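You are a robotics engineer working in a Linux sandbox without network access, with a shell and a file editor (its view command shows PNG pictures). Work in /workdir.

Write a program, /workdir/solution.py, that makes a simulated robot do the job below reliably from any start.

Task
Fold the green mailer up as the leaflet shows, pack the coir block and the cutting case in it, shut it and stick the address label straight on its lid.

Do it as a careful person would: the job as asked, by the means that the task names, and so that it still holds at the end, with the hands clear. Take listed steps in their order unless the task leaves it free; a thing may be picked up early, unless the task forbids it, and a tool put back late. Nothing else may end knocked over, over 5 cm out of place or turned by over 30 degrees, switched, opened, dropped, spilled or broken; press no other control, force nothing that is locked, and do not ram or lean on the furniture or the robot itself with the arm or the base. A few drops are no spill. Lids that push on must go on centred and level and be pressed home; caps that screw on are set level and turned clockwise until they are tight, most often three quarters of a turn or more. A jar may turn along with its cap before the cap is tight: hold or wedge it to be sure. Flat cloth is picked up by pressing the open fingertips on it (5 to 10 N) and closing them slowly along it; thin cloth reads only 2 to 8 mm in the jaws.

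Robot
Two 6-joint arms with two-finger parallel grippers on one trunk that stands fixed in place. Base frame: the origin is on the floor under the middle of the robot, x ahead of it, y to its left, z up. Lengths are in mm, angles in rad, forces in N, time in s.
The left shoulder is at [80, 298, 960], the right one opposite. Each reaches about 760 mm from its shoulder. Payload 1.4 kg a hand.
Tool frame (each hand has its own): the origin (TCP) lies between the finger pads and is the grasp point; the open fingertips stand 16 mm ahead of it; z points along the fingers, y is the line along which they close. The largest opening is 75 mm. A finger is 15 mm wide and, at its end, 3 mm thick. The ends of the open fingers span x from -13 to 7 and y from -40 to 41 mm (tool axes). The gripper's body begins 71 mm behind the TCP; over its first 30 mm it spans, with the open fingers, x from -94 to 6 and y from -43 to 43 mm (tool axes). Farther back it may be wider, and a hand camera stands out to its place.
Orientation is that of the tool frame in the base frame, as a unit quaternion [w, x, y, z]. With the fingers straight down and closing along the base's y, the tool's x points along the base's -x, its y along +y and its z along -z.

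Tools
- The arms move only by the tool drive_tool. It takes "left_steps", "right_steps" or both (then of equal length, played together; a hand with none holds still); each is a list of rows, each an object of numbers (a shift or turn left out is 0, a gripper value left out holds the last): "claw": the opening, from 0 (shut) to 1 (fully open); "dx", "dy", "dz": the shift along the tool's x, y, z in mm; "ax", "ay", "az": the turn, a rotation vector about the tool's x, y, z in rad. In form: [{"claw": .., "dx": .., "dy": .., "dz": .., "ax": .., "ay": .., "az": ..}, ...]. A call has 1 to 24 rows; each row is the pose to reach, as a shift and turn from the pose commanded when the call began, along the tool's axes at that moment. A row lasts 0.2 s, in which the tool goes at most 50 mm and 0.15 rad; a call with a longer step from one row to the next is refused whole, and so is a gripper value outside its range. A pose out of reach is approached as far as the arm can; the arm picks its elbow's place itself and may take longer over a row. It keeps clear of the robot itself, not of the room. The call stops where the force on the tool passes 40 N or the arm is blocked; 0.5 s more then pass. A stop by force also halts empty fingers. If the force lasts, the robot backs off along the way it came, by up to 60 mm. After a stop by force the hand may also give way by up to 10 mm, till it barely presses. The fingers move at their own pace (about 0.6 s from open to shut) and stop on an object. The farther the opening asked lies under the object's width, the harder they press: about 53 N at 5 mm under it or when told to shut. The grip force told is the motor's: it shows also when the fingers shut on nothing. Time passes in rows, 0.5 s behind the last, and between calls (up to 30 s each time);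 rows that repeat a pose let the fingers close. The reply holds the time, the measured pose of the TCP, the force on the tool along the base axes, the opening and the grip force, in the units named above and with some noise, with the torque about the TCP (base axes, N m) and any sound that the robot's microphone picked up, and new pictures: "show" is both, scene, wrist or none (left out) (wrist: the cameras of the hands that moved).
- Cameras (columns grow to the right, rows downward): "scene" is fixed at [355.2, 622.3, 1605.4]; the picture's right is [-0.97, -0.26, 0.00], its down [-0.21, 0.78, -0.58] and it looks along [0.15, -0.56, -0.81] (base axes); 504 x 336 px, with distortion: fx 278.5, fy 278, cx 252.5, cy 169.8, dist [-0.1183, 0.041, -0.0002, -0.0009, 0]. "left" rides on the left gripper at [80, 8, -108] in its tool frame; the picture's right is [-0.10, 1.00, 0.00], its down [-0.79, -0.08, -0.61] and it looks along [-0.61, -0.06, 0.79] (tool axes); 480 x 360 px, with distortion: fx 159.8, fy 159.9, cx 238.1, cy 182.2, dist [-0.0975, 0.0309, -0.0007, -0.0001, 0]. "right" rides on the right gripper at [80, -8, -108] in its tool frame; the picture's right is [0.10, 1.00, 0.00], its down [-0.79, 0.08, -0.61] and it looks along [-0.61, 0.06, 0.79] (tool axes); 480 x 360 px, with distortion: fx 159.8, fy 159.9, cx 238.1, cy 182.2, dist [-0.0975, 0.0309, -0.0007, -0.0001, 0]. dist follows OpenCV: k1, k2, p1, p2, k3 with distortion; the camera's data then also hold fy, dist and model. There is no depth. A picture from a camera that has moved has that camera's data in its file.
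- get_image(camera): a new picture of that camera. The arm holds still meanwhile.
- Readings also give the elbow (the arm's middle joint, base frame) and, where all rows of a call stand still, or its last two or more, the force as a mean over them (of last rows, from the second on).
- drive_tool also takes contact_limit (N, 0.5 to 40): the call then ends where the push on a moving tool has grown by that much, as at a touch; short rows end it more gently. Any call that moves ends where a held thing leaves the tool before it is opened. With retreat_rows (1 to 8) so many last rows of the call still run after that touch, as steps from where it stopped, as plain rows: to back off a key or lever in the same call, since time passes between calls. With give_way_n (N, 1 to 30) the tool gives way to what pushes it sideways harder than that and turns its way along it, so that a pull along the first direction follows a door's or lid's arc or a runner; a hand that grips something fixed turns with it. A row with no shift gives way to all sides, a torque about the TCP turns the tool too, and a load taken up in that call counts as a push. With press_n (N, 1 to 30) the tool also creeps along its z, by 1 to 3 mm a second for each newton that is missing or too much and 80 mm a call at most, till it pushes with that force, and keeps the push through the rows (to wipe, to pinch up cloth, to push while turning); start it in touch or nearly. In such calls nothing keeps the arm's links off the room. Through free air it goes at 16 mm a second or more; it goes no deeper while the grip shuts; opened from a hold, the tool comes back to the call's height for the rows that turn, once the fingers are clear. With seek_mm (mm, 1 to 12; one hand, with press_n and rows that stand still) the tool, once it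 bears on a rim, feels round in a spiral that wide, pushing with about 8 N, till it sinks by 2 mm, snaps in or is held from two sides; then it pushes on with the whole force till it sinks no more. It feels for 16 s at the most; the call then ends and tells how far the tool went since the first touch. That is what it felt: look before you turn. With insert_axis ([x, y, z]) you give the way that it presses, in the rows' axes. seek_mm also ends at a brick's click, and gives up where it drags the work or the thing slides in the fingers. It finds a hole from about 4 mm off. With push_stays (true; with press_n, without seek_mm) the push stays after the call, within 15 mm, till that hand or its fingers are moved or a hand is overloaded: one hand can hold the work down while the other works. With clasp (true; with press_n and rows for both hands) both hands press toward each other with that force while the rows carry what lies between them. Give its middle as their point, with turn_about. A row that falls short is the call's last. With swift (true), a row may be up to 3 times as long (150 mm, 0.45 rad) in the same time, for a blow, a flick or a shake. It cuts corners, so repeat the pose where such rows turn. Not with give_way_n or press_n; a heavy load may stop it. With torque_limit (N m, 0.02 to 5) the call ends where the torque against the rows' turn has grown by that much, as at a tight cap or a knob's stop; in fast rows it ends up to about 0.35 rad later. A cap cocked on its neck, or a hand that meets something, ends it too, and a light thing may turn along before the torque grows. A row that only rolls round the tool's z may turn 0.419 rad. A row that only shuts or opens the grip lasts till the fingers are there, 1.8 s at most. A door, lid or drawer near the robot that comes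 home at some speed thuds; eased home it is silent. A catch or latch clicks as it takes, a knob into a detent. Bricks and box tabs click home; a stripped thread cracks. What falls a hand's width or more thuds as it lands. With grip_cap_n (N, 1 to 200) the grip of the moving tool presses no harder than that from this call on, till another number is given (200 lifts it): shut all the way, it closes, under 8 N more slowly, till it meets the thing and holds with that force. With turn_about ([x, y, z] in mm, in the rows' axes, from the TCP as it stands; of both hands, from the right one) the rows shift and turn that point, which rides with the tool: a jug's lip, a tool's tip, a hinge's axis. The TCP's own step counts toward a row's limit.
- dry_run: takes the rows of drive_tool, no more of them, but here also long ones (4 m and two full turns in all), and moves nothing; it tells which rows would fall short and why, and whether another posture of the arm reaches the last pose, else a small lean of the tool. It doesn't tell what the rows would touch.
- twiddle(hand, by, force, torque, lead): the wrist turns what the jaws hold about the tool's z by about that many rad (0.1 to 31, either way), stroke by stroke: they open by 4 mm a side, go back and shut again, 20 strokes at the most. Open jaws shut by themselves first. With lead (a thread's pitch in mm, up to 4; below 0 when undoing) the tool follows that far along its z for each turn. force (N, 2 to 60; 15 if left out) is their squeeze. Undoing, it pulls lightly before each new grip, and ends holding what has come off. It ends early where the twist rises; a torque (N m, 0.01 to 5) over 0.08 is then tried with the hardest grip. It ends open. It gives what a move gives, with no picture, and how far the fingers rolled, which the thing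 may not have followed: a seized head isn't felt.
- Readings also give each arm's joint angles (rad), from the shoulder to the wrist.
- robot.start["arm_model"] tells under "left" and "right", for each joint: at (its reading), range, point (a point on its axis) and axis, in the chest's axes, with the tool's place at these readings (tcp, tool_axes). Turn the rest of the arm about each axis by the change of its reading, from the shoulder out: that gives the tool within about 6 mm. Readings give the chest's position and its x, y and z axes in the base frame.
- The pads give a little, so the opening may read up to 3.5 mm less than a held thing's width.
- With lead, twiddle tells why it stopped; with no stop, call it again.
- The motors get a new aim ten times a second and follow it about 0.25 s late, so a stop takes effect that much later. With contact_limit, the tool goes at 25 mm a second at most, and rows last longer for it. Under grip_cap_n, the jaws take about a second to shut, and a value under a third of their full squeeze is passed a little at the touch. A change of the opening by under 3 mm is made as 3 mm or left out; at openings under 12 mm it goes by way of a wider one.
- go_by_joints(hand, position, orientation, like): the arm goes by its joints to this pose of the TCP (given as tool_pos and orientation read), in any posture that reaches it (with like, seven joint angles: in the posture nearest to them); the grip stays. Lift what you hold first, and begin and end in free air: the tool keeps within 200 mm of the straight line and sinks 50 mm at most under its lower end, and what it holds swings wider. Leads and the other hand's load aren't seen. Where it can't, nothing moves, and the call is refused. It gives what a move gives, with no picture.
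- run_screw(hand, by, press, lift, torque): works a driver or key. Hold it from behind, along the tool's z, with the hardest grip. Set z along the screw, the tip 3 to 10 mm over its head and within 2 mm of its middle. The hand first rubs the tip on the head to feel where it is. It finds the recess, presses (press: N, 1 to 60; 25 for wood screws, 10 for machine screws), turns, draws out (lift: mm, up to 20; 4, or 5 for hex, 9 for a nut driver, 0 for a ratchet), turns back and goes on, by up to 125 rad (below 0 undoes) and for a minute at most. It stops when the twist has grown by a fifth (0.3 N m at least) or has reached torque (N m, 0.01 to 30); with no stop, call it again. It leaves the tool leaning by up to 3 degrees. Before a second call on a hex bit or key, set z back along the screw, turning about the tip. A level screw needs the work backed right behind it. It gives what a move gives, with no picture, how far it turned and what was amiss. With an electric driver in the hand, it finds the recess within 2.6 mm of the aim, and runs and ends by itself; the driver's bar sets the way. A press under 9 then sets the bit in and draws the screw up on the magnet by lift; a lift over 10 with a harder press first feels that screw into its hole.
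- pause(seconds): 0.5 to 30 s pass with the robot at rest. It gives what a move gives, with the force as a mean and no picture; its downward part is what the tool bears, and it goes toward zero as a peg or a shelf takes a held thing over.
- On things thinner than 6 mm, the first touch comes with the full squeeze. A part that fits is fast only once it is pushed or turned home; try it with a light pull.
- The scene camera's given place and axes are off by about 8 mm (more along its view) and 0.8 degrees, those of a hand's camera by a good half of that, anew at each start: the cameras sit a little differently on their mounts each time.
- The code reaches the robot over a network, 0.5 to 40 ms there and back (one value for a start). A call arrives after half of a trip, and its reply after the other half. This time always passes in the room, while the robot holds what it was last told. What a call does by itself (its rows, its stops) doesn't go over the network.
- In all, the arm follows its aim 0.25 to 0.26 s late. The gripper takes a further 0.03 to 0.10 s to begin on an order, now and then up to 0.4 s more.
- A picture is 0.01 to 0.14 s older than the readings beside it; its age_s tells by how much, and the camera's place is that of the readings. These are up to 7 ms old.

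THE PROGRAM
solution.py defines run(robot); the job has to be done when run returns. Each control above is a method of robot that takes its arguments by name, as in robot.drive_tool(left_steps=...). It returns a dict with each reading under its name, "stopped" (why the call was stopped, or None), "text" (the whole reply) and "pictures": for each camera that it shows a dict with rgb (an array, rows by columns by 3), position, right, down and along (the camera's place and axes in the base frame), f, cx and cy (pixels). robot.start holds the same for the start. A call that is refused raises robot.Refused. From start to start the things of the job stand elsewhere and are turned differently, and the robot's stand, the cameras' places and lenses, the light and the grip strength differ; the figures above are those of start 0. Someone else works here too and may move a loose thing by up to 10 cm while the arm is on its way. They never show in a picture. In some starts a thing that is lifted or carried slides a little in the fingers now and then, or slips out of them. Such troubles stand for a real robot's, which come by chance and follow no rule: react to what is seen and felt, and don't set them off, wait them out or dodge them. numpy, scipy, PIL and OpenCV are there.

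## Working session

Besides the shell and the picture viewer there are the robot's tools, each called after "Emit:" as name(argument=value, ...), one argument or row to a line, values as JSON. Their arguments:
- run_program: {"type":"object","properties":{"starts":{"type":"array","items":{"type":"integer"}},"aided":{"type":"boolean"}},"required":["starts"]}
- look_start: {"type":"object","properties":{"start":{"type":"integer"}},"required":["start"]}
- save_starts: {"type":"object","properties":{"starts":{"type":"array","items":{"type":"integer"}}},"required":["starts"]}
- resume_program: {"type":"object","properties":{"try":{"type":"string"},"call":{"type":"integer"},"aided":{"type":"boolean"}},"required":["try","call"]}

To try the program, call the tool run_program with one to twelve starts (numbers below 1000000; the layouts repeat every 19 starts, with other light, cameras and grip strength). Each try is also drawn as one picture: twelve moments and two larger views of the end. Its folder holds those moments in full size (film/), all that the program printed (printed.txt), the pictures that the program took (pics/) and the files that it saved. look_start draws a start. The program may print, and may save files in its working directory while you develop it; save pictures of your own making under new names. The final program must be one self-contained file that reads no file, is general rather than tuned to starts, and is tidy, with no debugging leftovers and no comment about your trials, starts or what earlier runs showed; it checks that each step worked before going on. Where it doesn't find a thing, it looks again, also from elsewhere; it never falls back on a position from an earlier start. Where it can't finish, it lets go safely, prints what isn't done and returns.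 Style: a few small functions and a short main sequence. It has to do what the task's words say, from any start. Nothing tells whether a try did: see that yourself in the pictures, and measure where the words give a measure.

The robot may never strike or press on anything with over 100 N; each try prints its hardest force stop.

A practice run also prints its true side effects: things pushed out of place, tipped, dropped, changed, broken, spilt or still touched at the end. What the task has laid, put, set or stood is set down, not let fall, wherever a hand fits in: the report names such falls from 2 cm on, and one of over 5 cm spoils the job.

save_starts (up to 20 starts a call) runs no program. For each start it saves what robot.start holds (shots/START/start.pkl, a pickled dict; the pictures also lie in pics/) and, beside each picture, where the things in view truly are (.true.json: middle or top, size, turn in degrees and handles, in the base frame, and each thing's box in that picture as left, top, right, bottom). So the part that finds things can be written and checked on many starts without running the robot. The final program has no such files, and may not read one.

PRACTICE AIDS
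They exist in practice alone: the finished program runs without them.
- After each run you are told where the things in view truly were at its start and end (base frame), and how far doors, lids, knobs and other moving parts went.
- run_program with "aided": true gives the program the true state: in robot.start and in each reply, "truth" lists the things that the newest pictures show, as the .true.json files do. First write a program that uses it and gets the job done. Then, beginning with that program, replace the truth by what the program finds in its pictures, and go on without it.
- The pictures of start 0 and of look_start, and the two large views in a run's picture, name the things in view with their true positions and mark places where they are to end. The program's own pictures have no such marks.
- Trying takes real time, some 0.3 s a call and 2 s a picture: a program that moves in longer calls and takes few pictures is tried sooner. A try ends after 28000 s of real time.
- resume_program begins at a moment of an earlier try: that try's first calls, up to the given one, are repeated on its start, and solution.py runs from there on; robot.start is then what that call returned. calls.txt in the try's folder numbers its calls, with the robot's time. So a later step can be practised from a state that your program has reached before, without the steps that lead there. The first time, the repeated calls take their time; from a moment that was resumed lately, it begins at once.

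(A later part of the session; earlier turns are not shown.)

```bash
cd /workdir; ls; wc -l src/*.py
```

```text
__pycache__
box.py
build
devlib.py
dry.py
fold.py
kin2.py
lib.py
ll
log.txt
mot2.py
old
opt.py
pics
runs
sheet.py
shots
sim.py
solution.py
src
start0
steps.py
tmp
vis.py
  116 src/1_geometry.py
  166 src/2_arms.py
  304 src/3_vision.py
  219 src/4_rig.py
   73 src/5_calibrate.py
  100 src/6_things.py
  184 src/7_walls.py
    7 src/9_main.py
 1169 total
```

```bash
cd /workdir; cat src/1_geometry.py src/2_arms.py
```

```text
"""Fold the mailer, pack the coir block and the cutting case, shut the lid and stick the label on.

Lengths are in mm, forces in N and angles in degrees; only joint angles are in rad.
The mailer's frame has u towards the lid, v to the left and z up from the table.
"""
from dataclasses import dataclass, replace

import cv2
import numpy as np
from numpy.linalg import norm
from scipy.optimize import least_squares
from scipy.spatial import cKDTree
from scipy.spatial.transform import Rotation

X, Y, Z = np.eye(3)
NIL = np.zeros(3)
TABLE = 735.0


class Trouble(Exception):
    """A step did not go as it should."""


# ---------------------------------------------------------------- geometry

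def vec(*values):
    return np.array(values, float)


def unit(v):
    return v / norm(v, axis=-1, keepdims=True)


def sin(angle):
    return np.sin(np.radians(angle))


def cos(angle):
    return np.cos(np.radians(angle))


def wrap(angle, period=360):
    return (angle + period / 2) % period - period / 2


def bearing(v):
    return np.degrees(np.arctan2(v[1], v[0]))


def turn(axis, angle=1):
    return Rotation.from_rotvec(np.asarray(axis, float) * angle, degrees=True).as_matrix()


def turn_of(R):
    return Rotation.from_matrix(R).as_rotvec(degrees=True)


def tool(along, x_hint):
    """The hand's axes with the fingers pointing along a direction."""
    z = unit(along)
    y = unit(np.cross(z, x_hint))
    return np.stack([np.cross(y, z), y, z], -1)


def aim(lean_u=0, lean_v=0, roll=0):
    """Fingers down, the hand leaning towards u and v; at roll 0 its camera is on the -u side."""
    return turn(vec(-lean_v, lean_u, 0)) @ turn(Z, roll) @ np.diag([-1.0, 1, -1])


@dataclass
class Pose:
    p: np.ndarray
    R: np.ndarray

    def __call__(self, points):
        return self.p + np.asarray(points, float) @ self.R.T

    def __matmul__(self, other):
        return Pose(self(other.p), self.R @ other.R)

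    @property
    def inverse(self):
        return Pose(-self.p @ self.R, self.R.T)

    @property
    def yaw(self):
        return bearing(self.R[:, 0])


def flat(x, y, yaw=0, z=0):
    """A level pose at a height above the table."""
    return Pose(vec(x, y, TABLE + z), turn(Z, yaw))


def levelled(pose, z=0):
    return flat(*pose.p[:2], pose.yaw, z)


@dataclass
class Way:
    """A waypoint of the fingertips. What is None stays as it is; push and twist fall to nil."""
    p: object = None
    R: object = None
    gap: object = None
    push: object = 0
    twist: object = 0


def behind(way, distance, **changes):
    """The waypoint drawn back along the fingers."""
    return replace(way, p=way.p - way.R[:, 2] * distance, push=0, **changes)


ROOM = flat(0, 0)


# ---------------------------------------------------------------- arms

LINKS = (264.0, 252.3, 74.0)
WRIST = vec(-44, 0, -182.6)                                  # from the fingertips, in the hand's axes
LOWEST = np.radians([-150, -88, 3, -74, -88, -118])
HIGHEST = np.radians([150, 118, 161, 102, 88, 118])
STIFFNESS = vec(80, 80, 80, 10, 10, 10) * 1000               # N mm / rad
FRICTION = vec(4.4, 13, 9, 8, 7.5, 7.5) / 1000               # rad by which a motor trails its command
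PLAY = vec(2.7, 1, 0.5, 0.3, 1.2, 1.2) / 1000                # rad by which a joint trails its motor
HAND = np.array([(0, 1, -8, 9), (-12, 1, -30, 22), (-28, 1, -58, 38),          # x, side, z, radius
                 (0, -1, -8, 9), (-12, -1, -30, 22), (-28, -1, -58, 38),
                 (-70, 0, -88, 50), (-25, 0, -88, 52), (-44, 0, -136, 34),
                 (25, 0, -136, 22), (83, 0, -132, 30)], float)
RADII = np.r_[HAND[:, 3], 44, 40, 50, 42, 42, 42]


def spin(axis, angle):
    R = np.zeros(np.shape(angle) + (3, 3))
    i, j = (axis + 1) % 3, (axis + 2) % 3
    R[..., axis, axis] = 1
    R[..., i, i] = R[..., j, j] = np.cos(angle)
    R[..., j, i] = np.sin(angle)
    R[..., i, j] = -np.sin(angle)
    return R


def shoulder(side):
    return vec(60, 300 * side, 960)


def forward(side, q):
    """Place and axes of the fingertips, and a point on and the direction of each joint's axis."""
    R = base = spin(2, q[..., 0])
    points = [shoulder(side) + 0 * R[..., 0], shoulder(side) + 20 * R[..., 0]]
    for k, length in enumerate(LINKS, 1):
        R = R @ spin(1, q[..., k])
        points.append(points[-1] + length * R[..., 2])
    hand = R @ spin(0, q[..., 4]) @ spin(2, q[..., 5])
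    axes = [base[..., 2]] + [base[..., 1]] * 3 + [R[..., 0], hand[..., 2]]
    return points[-1] - hand @ WRIST, hand, np.stack(points + points[-1:], -2), np.stack(axes, -2)


def backward(side, p, R):
    """Joint angles for a pose of the fingertips; beyond reach the elbow's angle is negative."""
    upper, fore, neck = LINKS
    wrist = p + R @ WRIST - shoulder(side)
    q0 = np.arctan2(wrist[..., 1], wrist[..., 0])
    R = spin(2, -q0) @ R
    pitch = np.arctan2(R[..., 0, 2], R[..., 2, 2]) % (2 * np.pi)
    q4 = -np.arcsin(R[..., 1, 2].clip(-1, 1))
    out = np.hypot(wrist[..., 0], wrist[..., 1]) - 20 - neck * np.sin(pitch)
    up = wrist[..., 2] - neck * np.cos(pitch)
    bend = (out ** 2 + up ** 2 - upper ** 2 - fore ** 2) / (2 * upper * fore)
    q2 = np.arccos(bend.clip(-1, 1)) - np.maximum(bend - 1, 0)
    q1 = np.arctan2(out, up) - np.arctan2(fore * np.sin(q2), upper + fore * np.cos(q2))
    R = spin(0, -q4) @ spin(1, -pitch) @ R
    return np.stack([q0, q1, q2, pitch - q1 - q2, q4, np.arctan2(R[..., 1, 0], R[..., 0, 0])], -1)


def slack(q):
    """Degrees left to the nearest end of a joint's range."""
    return np.degrees(np.minimum(q - LOWEST, HIGHEST - q)).min(-1)


def trunk_room(side, q):
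    """How far the arm is from the plate that carries the shoulders."""
    p, R, points, _ = forward(side, q)
    parts = np.stack([p + R @ vec(84, 0, -132), p + R @ vec(-36, 0, -73), p + R @ vec(-20, 0, -20),
                      points[..., 4, :], points[..., 3, :]], -2)
    away = np.hypot((parts[..., 0] - 159).clip(0), (abs(parts[..., 2] - 824.5) - 23.5).clip(0))
    return (away - vec(24, 76, 52, 40, 55)).min(-1)


class Arm:
    """One arm: its calibration, what it was told last, and the mailer's pose as it sees it."""

    def __init__(self, name, start):
        self.name, self.side = name, 1 if name == 'left' else -1
        self.read(start)
        self.offset, self.shift = np.zeros(6), NIL
        self.mount = Pose(*forward(self.side, self.q)[:2]).inverse @ camera_pose(start['pictures'][name])
        self.wanted = self.sent = self.q
        self.drift, self.friction = np.zeros(6), FRICTION
        self.push = self.twist = self.lever = NIL
        self.gap, self.adrift, self.holds, self.frame = 75.0, False, None, ROOM

    def read(self, reply):
        R = Rotation.from_quat(np.roll(reply[self.name + '_orientation'], -1)).as_matrix()
        self.q = backward(self.side, reply[self.name + '_tool_pos'] + 16 * R[:, 2], R)
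        self.width = reply[self.name + '_width']

    def pose(self, q):
        p, R = forward(self.side, q + self.offset)[:2]
        return Pose(p + self.shift, R)

    @property
    def at(self):
        """The joint angles that the last reading stands for."""
        return self.q - PLAY * self.drift

    def joints(self, p, R):
        return backward(self.side, p - self.shift, R) - self.offset

    def reaches(self, q, margin=4):
        return (slack(q) > margin) & (trunk_room(self.side, q) > 4 * margin)

    def solve(self, p, R):
        """Joint angles for the fingertips' pose; at the end of a joint's range the hand tips a little instead."""
        q, error = self.joints(p, R), np.zeros(6)
        for _ in range(12 if slack(q) < 2 else 0):
            q = np.clip(q, LOWEST + 0.035, HIGHEST - 0.035)
            tip, axes_now, points, axes = forward(self.side, q + self.offset)
            error = np.r_[p - self.shift - tip, turn_of(R @ axes_now.T) * 0.2]
            slopes = np.c_[np.cross(axes, tip - points), np.degrees(axes) * 0.2].T
            slopes *= (q > LOWEST + 0.036) & (q < HIGHEST - 0.036)
            q = q + np.linalg.solve(slopes.T @ slopes + np.eye(6), slopes.T @ error)
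        if norm(error) > 3 or trunk_room(self.side, q) < 0:
            raise Trouble(f'the {self.name} arm cannot reach {p.round()}')
        return q

    def here(self, frame=None):
        """The pose that the fingertips are meant to have, as a waypoint."""
        pose = (frame or self.frame).inverse @ self.pose(self.wanted)
        return Way(pose.p, pose.R)

    def spheres(self, q, gap=None):
        """Centres of the spheres (RADII) that wrap hand and forearm."""
        p, R, points, axes = forward(self.side, q + self.offset)
        hand = HAND[:, :3] * vec(1, (self.gap if gap is None else gap) / 2, 1)
        wrist, neck, elbow = points[..., 4, :], points[..., 3, :], points[..., 2, :]
        arm = [wrist, wrist - 65 * axes[..., 4, :]] + [neck + (elbow - neck) * t for t in (0, .3, .6, .9)]
        return np.concatenate([p[..., None, :] + hand @ np.swapaxes(R, -1, -2), np.stack(arm, -2)], -2) + self.shift

    def command(self, q, push, twist, gap):
        """What to tell the soft joints so that they reach q against friction and press as asked."""
        self.drift = np.clip(self.drift + (q - self.wanted) / 0.002, -1, 1)
        self.wanted, self.push, self.twist, self.gap = q, push, twist, gap
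        p, R, points, axes = forward(self.side, q)
        torque = np.cross(axes, p + R @ self.lever - points) @ push + axes @ twist
        return np.clip(q + (self.friction + PLAY) * self.drift + torque / STIFFNESS, LOWEST + .01, HIGHEST - .01), gap

    def tcp(self, q):
        p, R = forward(self.side, q)[:2]
        return Pose(p - 16 * R[:, 2], R)

    def steps(self, rows):
        origin, steps = self.tcp(self.sent).inverse, []
        for self.sent, gap in rows:
            step = origin @ self.tcp(self.sent)
            values = np.r_[step.p, np.radians(turn_of(step.R)), gap / 75].tolist()
            steps.append(dict(zip(('dx', 'dy', 'dz', 'ax', 'ay', 'az', 'claw'), values)))
        return steps


def subdivided(rows):
    """The arms' rows, split so that no step is longer than the robot takes."""
    fine = {arm: [] for arm in rows}
    for row in zip(*rows.values()):
        last = {arm: fine[arm][-1][0] if fine[arm] else arm.sent for arm in rows}
        moves = [arm.tcp(last[arm]).inverse @ arm.tcp(q) for arm, (q, _) in zip(rows, row)]
        parts = 1 + int(max(max(norm(move.p) / 46, norm(turn_of(move.R)) / 8) for move in moves))
        for arm, (q, gap) in zip(rows, row):
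            fine[arm] += [(between, gap) for between in np.linspace(last[arm], q, parts + 1)[1:]]
    return fine
```

```bash
cd /workdir; cat src/3_vision.py
```

```text
# ---------------------------------------------------------------- the mailer's shape

def mirrored(half):
    return half + [(u, -v) for u, v in half[::-1]]


def blank_panels():
    """name: (parent, a point on the hinge, the hinge's axis, outline), all as the blank lies flat."""
    panels = {
        'floor': (None, (51.5, 0), (0, 1), mirrored([(-51.5, 95.7), (51.5, 95.7)])),
        'front': ('floor', (-51.5, 0), (0, 1),
                  mirrored([(-98.6, .1), (-103.4, 8.5), (-110, 10.5), (-110, 92.4), (-51.5, 92.4)])),
        'back': ('floor', (51.5, 0), (0, -1), mirrored([(51.5, 92.4), (110.8, 92.4)])),
        'lid': ('back', (110.8, 0), (0, -1), mirrored([(110.8, 85), (210.2, 85)])),
        'flap': ('lid', (210.2, 0), (0, -1), mirrored([(210.2, 80), (241.7, 80), (250.7, 77.6), (258.6, 71), (262.8, 60)]))}
    ear = [(54.5, 92.4), (108, 92.4), (106.3, 116), (92.3, 140), (58, 140), (55, 136)]
    for name, s in (('left ', 1), ('right ', -1)):
        for part, parent, outline in (
                ('front ear', 'front', [(-u, v) for u, v in ear]),
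                ('back ear', 'back', ear),
                ('outer', 'floor', [(53, 95.7), (53, 154.8), (-53, 154.8), (-53, 95.7)]),
                ('top', name + 'outer', [(49.5, 154.8), (49.2, 161.7), (-49.2, 161.7), (-49.5, 154.8)]),
                ('inner', name + 'top', [(49.2, 161.7), (46, 219), (9, 219), (9, 222), (-9, 222), (-9, 219),
                                         (-46, 219), (-49.2, 161.7)]),
                ('wing', 'lid', [(112, 85), (118.6, 103.4), (131.7, 118.3), (154.3, 134.3), (186, 134.3), (203, 85)])):
            panels[name + part] = (parent, (0, s * outline[0][1]), (s, 0), [(u, s * v) for u, v in outline])
    return panels


def panel_map():
    """The number of the panel (from 1) at each millimetre of the flat blank."""
    grid = np.zeros((600, 600), np.uint8)
    for k, panel in enumerate(PANELS.values()):
        cv2.fillPoly(grid, [np.int32((np.array(panel[3])[:, ::-1] + 300) * 16)], k + 1, shift=4)
    return grid


def panel_at(points):
    cells = np.clip(np.rint(points[..., :2]) + 300, 0, 599).astype(int)
    return PANEL_MAP[cells[..., 0], cells[..., 1]].astype(int) - 1


def panel_rims():
    """Points round each panel, their outward normals and their panel's number."""
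    rims = []
    for k, panel in enumerate(PANELS.values()):
        corners = np.array(panel[3], np.float32)
        hand = np.sign(cv2.contourArea(corners, True))
        for a, b in zip(corners, np.roll(corners, -1, 0)):
            count = int(norm(b - a) / 5)
            rims += [(*(a + (b - a) * (i + .5) / count), 0, *np.cross(unit(vec(*(b - a), 0)), Z * hand), k)
                     for i in range(count)]
    rims = np.array(rims)
    return rims[:, :3], rims[:, 3:6], rims[:, 6].astype(int)


def lineage(name):
    return [name] + lineage(PANELS[name][0]) if name else []


PANELS = blank_panels()
PANEL_MAP = panel_map()
RIM, RIM_OUT, RIM_PANEL = panel_rims()
HINGES = np.array([[(*panel[1], 1.5), (*panel[2], 0)] for panel in PANELS.values()])
CARRIES = np.array([[hinge in lineage(name) for hinge in PANELS] for name in PANELS])
FACES = np.mgrid[-108:263:12, -216:217:12, 1.5:2].reshape(3, -1).T
FACES = FACES[panel_at(FACES) >= 0]


def folded(pose, angles):
    """Shift and turn that take each panel from the flat blank to where it is.

    The floor's angle is that by which it stands off the table, about the back wall's hinge."""
    poses = {None: pose}
    for (name, panel), (point, axis) in zip(PANELS.items(), HINGES):
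        R = turn(axis, angles.get(name, 0))
        poses[name] = poses[panel[0]] @ Pose(point - R @ point, R)
    return np.array([poses[name].p for name in PANELS]), np.array([poses[name].R for name in PANELS])


def each(matrices, vectors):
    return np.einsum('...ij,...j->...i', matrices, vectors)


def card_points(pose, angles, points=FACES):
    shifts, turns = folded(pose, angles)
    panels = panel_at(points)
    return shifts[panels] + each(turns[panels], points)


# ---------------------------------------------------------------- seeing

def camera_pose(picture):
    axes = np.array([picture['right'], picture['down'], picture['along']]).T
    return Pose(np.array(picture['position']), Rotation.from_matrix(axes).as_matrix())


class View:
    """A picture together with the pose of its camera."""

    def __init__(self, picture, pose):
        self.rgb = cv2.GaussianBlur(picture['rgb'].astype(np.float32), (0, 0), 0.7)
        self.pose, self.dist = pose, picture['dist']
        self.focal, self.centre = vec(picture['f'], picture['fy']), vec(picture['cx'], picture['cy'])

    def project(self, points):
        local = self.pose.inverse(points)
        xy = (local[..., :2] / np.maximum(local[..., 2:], 1)).clip(-3, 3)
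        k1, k2, p1, p2, _ = self.dist
        r2 = (xy ** 2).sum(-1, keepdims=True)
        xy = xy * (1 + k1 * r2 + k2 * r2 ** 2 + 2 * (xy @ vec(p2, p1))[..., None]) + r2 * vec(p2, p1)
        return xy * self.focal + self.centre

    def shows(self, pixels):
        return ((pixels > 4) & (pixels < vec(*self.rgb.shape[1::-1]) - 5)).all(-1)


def sample(image, pixels):
    return cv2.remap(image, pixels.astype(np.float32), None, cv2.INTER_LINEAR)


def greenness(rgb):
    return (rgb[..., 1] - np.maximum(rgb[..., 0], rgb[..., 2])) / (rgb[..., 1] + 10)


def first_panel(eye, points, shifts, turns):
    """The panel that the sight line through each point meets first, or -1."""
    origins = np.einsum('kij,ki->kj', turns, eye - shifts)[:, None]
    rays = (points - eye) @ turns
    depth = (1.5 - origins[..., 2]) / (rays[..., 2] + 1e-9)
    hit = (depth > 0) & (panel_at(origins + depth[..., None] * rays) == np.arange(len(turns))[:, None])
    return np.where(hit.any(0), np.where(hit, depth, np.inf).argmin(0), -1)


def silhouette(view, shifts, turns):
    """Points on the mailer's outline as the camera sees it, their panels, pixels and outward directions."""
    eye, turned = view.pose.p, turns[RIM_PANEL]
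    middle = shifts[RIM_PANEL] + each(turned, RIM + 1.5 * Z)
    sight, face, out = middle - eye, turned[..., 2], each(turned, RIM_OUT)
    points = middle - 1.5 * face * np.sign((face * sight).sum(1))[:, None]
    across = unit(np.cross(np.cross(face, out), sight))
    across *= np.sign((across * out).sum(1))[:, None]
    pixels, tangent = view.project(points), view.project(points + np.cross(face, out))
    normal = unit((tangent - pixels)[:, ::-1] * vec(1, -1) + 1e-9)
    normal *= np.sign(((view.project(points + across) - pixels) * normal).sum(1))[:, None]
    keep = view.shows(pixels) & (first_panel(eye, middle - 3 * across, shifts, turns) == RIM_PANEL)
    keep &= first_panel(eye, middle + 4 * across, shifts, turns) < 0
    return points[keep], RIM_PANEL[keep], pixels[keep], normal[keep]


def edge_offsets(view, pixels, normal, reach):
    """Pixels along each normal to the nearest step from green to something paler (nan if there is none)."""
    along = np.arange(-reach - 3, reach + 3.1, 0.5)
    profile = sample(view.rgb, pixels[:, None] + normal[:, None] * along[:, None])
    green, red = greenness(profile), profile[..., 0]
    step = (green[:, :-12] > 0.12) & (green[:, 12:] < 0.08) & (red[:, 12:] > 1.3 * red[:, :-12])
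    rise = np.gradient(red, axis=1)
    score = np.where(step, rise[:, 6:-6] / (red[:, 12:] + 1), 0) * np.exp(-(along[6:-6] / (reach + 1)) ** 2)
    best = score.argmax(1) + 6
    before, peak, after = (rise[np.arange(len(best)), best + k] for k in (-1, 0, 1))
    fine = np.clip(0.5 * (before - after) / np.minimum(before - 2 * peak + after, -1e-3), -1, 1)
    return np.where(score.max(1) > 0.02, along[best] + fine / 2, np.nan)


@dataclass
class Sighting:
    pose: Pose
    angles: dict
    match: float                                             # share of the outline that was seen where expected
    count: int

    def worth(self):
        return self.match * self.count


def fit_mailer(view, pose, angles, loose, spread=(12, 12, 4, 1, 1, 4), reach=20):
    """Fit the mailer's pose and its hinges' angles to a picture; loose holds the doubt of each hinge."""
    doubt = np.r_[spread, [loose.get(name, 0.01) for name in PANELS]]
    change, now, bent = np.zeros(len(doubt)), pose, angles
    for reach in np.geomspace(reach, 2, 12):
        shifts, turns = folded(now, bent)
        points, panels, pixels, normal = silhouette(view, shifts, turns)
        if len(points) < 20:
            return Sighting(pose, angles, 0, 0)
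        offsets = edge_offsets(view, pixels, normal, round(reach))
        pull = np.stack([((view.project(points + d) - pixels) * normal).sum(1) for d in np.eye(3)], 1)
        swings = np.cross(each(turns, HINGES[:, 1]), points[:, None] - shifts - each(turns, HINGES[:, 0]))
        slopes = np.c_[pull, np.radians(np.cross(points - now.p, pull)),
                       np.radians(each(swings, pull)) * CARRIES[panels]]
        seen = np.isfinite(offsets)
        slopes, offsets, move = slopes[seen], offsets[seen], np.zeros(len(doubt))
        for _ in range(4):
            weight = 0.3 / ((reach / 3) ** 2 + (offsets - slopes @ move) ** 2)
            move = np.linalg.solve(slopes.T * weight @ slopes + np.diag(doubt ** -2.0),
                                   slopes.T * weight @ offsets - change / doubt ** 2)
        change += move
        now = Pose(pose.p + change[:3], turn(change[3:6]) @ pose.R)
        bent = {name: angles.get(name, 0) + extra for name, extra in zip(PANELS, change[6:])}
    count = int((abs(offsets - slopes @ move) < 1.3).sum())
    hidden = sample(view.rgb, (pixels + 3 * normal)[None])[0].max(1) < 70
    return Sighting(now, bent, count / max((seen | ~hidden).sum(), 1), count)


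def best_places(maps, points, guess, span, yaw_span, step, count=1):
    """Level poses about a guess at which the points best cover their score maps: (view, image, weights)."""
    grid = np.mgrid[-span:span + .1:step, -span:span + .1:step, 0:1].reshape(3, -1).T + guess.p
    pitch = np.degrees(step / norm(points[:, :2], axis=1).max()) * 1.5
    yaws = guess.yaw + np.linspace(-yaw_span, yaw_span, 2 * int(np.ceil(yaw_span / pitch)) + 1)
    scores = np.zeros((len(yaws), len(grid)))
    for row, yaw in zip(scores, yaws):
        placed = grid[:, None] + points @ turn(Z, yaw).T
        for view, image, weights in maps:
            row += (sample(image, view.project(placed)).reshape(len(grid), len(points), -1) * weights).sum((1, 2))
    places = []
    for _ in range(count):
        i, j = np.unravel_index(scores.argmax(), scores.shape)
        places.append((Pose(grid[j], turn(Z, yaws[i])), scores[i, j] / len(points) / len(maps)))
        scores[abs(wrap(yaws - yaws[i])) < 2.5 * pitch] -= 1e6 * (norm(grid - grid[j], axis=1) < 2.5 * step)
    return places


def search_mailer(view, guess, angles, loose, span, yaw_span):
    """Look for the mailer far and wide, then fit it."""
    green = greenness(view.rgb) > 0.12
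    image = np.float32(np.where(green, 1, np.where(view.rgb.max(2) < 70, 0, -1)))
    points = card_points(Pose(NIL, np.eye(3)), angles, FACES[::4])
    places = best_places([(view, image, 1)], points, levelled(guess), span, yaw_span, 16, 5)
    fits = [fit_mailer(view, place, angles, loose, (25, 25, 12, 4, 4, 8)) for place, _ in places]
    return max(fits, key=Sighting.worth)


# ---------------------------------------------------------------- the loose things

def pattern(half_size, height, patches):
    """Points over and round a thing, with weights for green, brown and dark; patches say where each colour is."""
    u, v = half_size
    points = np.mgrid[-u - 10:u + 11:4, -v - 10:v + 11:4, height:height + 1].reshape(3, -1).T.astype(float)
    points[:, :2] -= points[:, :2].mean(0)
    weights = np.zeros_like(points)
    for colour, where in patches.items():
        inside = where(*points[:, :2].T)
        weights[:, colour] = np.where(inside, 1 / inside.mean(), -2 / (1 - inside.mean())) / len(patches)
    return points, weights


GREEN, BROWN, DARK = range(3)
CONTENTS = ('coir block', 'cutting case')
SIZES = {'coir block': (45, 25), 'cutting case': (60, 24), 'label': (35, 50)}
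PATTERNS = {
    'coir block': pattern(SIZES['coir block'], 9, {BROWN: lambda u, v: (abs(abs(u) - 35) < 10) & (abs(v) < 25)}),
    'cutting case': pattern(SIZES['cutting case'], 9, {
        GREEN: lambda u, v: (abs(u + 23) < 13) & (abs(v) < 25) | (abs(u - 22) < 28) & (abs(v) < 9)}),
    'label': pattern(SIZES['label'], 0, {
        GREEN: lambda u, v: (abs(u - 24) < 11) & (abs(v) < 50),
        DARK: lambda u, v: (u > 35) | (u > -8) & (abs(v) > 50)})}


def colours(view):
    """How green, how brown and how dark each pixel is, from 0 to 1."""
    red, green, _ = np.moveaxis(view.rgb, -1, 0)
    bright = view.rgb.max(2)
    return np.stack([(greenness(view.rgb) - 0.02) / 0.14, ((red - green) / (red + 10) - 0.1) / 0.16,
                     (0.85 - bright / np.percentile(bright, 85)) / 0.3], -1).clip(0, 1).astype(np.float32)


def search_thing(view, name, guess, span, yaw_span=180):
    """The pose of a thing near a guess, and how well it matches its pattern (up to 1)."""
    points, weights = PATTERNS[name]
    image = colours(view)
    rough = [(view, cv2.GaussianBlur(image, (0, 0), 1.5), weights[::5])]
    fits = []
    for pose, _ in best_places(rough, points[::5], guess, span, yaw_span, 8, 3):
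        for step in (3, 1, 0.4):
            (pose, score), = best_places([(view, image, weights)], points, pose, 3 * step, 4 * step, step)
        fits.append((pose, score))
    return max(fits, key=lambda fit: fit[1])


def top_points(name, pose):
    u, v = SIZES[name]
    return pose(np.mgrid[-u:u:9j, -v:v:5j, 17:18].reshape(3, -1).T)


def feeder_points(label):
    points = np.mgrid[-35:107:10j, -60:60:9j, -72:0:5j].reshape(3, -1).T
    return label(points[(points[:, 0] > -12) | (points[:, 2] == 0)])


def table_edge(views, y):
    """The x at which the pale table ends and the brown floor shows, near a given y."""
    points = np.mgrid[150:460:1.0, y - 250:y + 251:10, TABLE:TABLE + 1].transpose(1, 2, 3, 0)[:, :, 0]
    votes = np.zeros(len(points))
    for view in views:
        pixels = view.project(points)
        green, brown, dark = np.moveaxis(sample(colours(view), pixels), -1, 0)
        pale = 1 - np.maximum.reduce([green, brown, dark])
        usable = view.shows(pixels) & (points[..., 0] < view.pose.p[0] + 30)
        votes += (np.roll(brown * usable, 3, 0) * np.roll(pale * usable, -3, 0)).sum(1)
    best = slice(votes.argmax() - 6, votes.argmax() + 7)
    if votes.max() < 10:
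        raise Trouble("the table's edge was not seen")
    return np.average(points[best, 0, 0], weights=votes[best])
```

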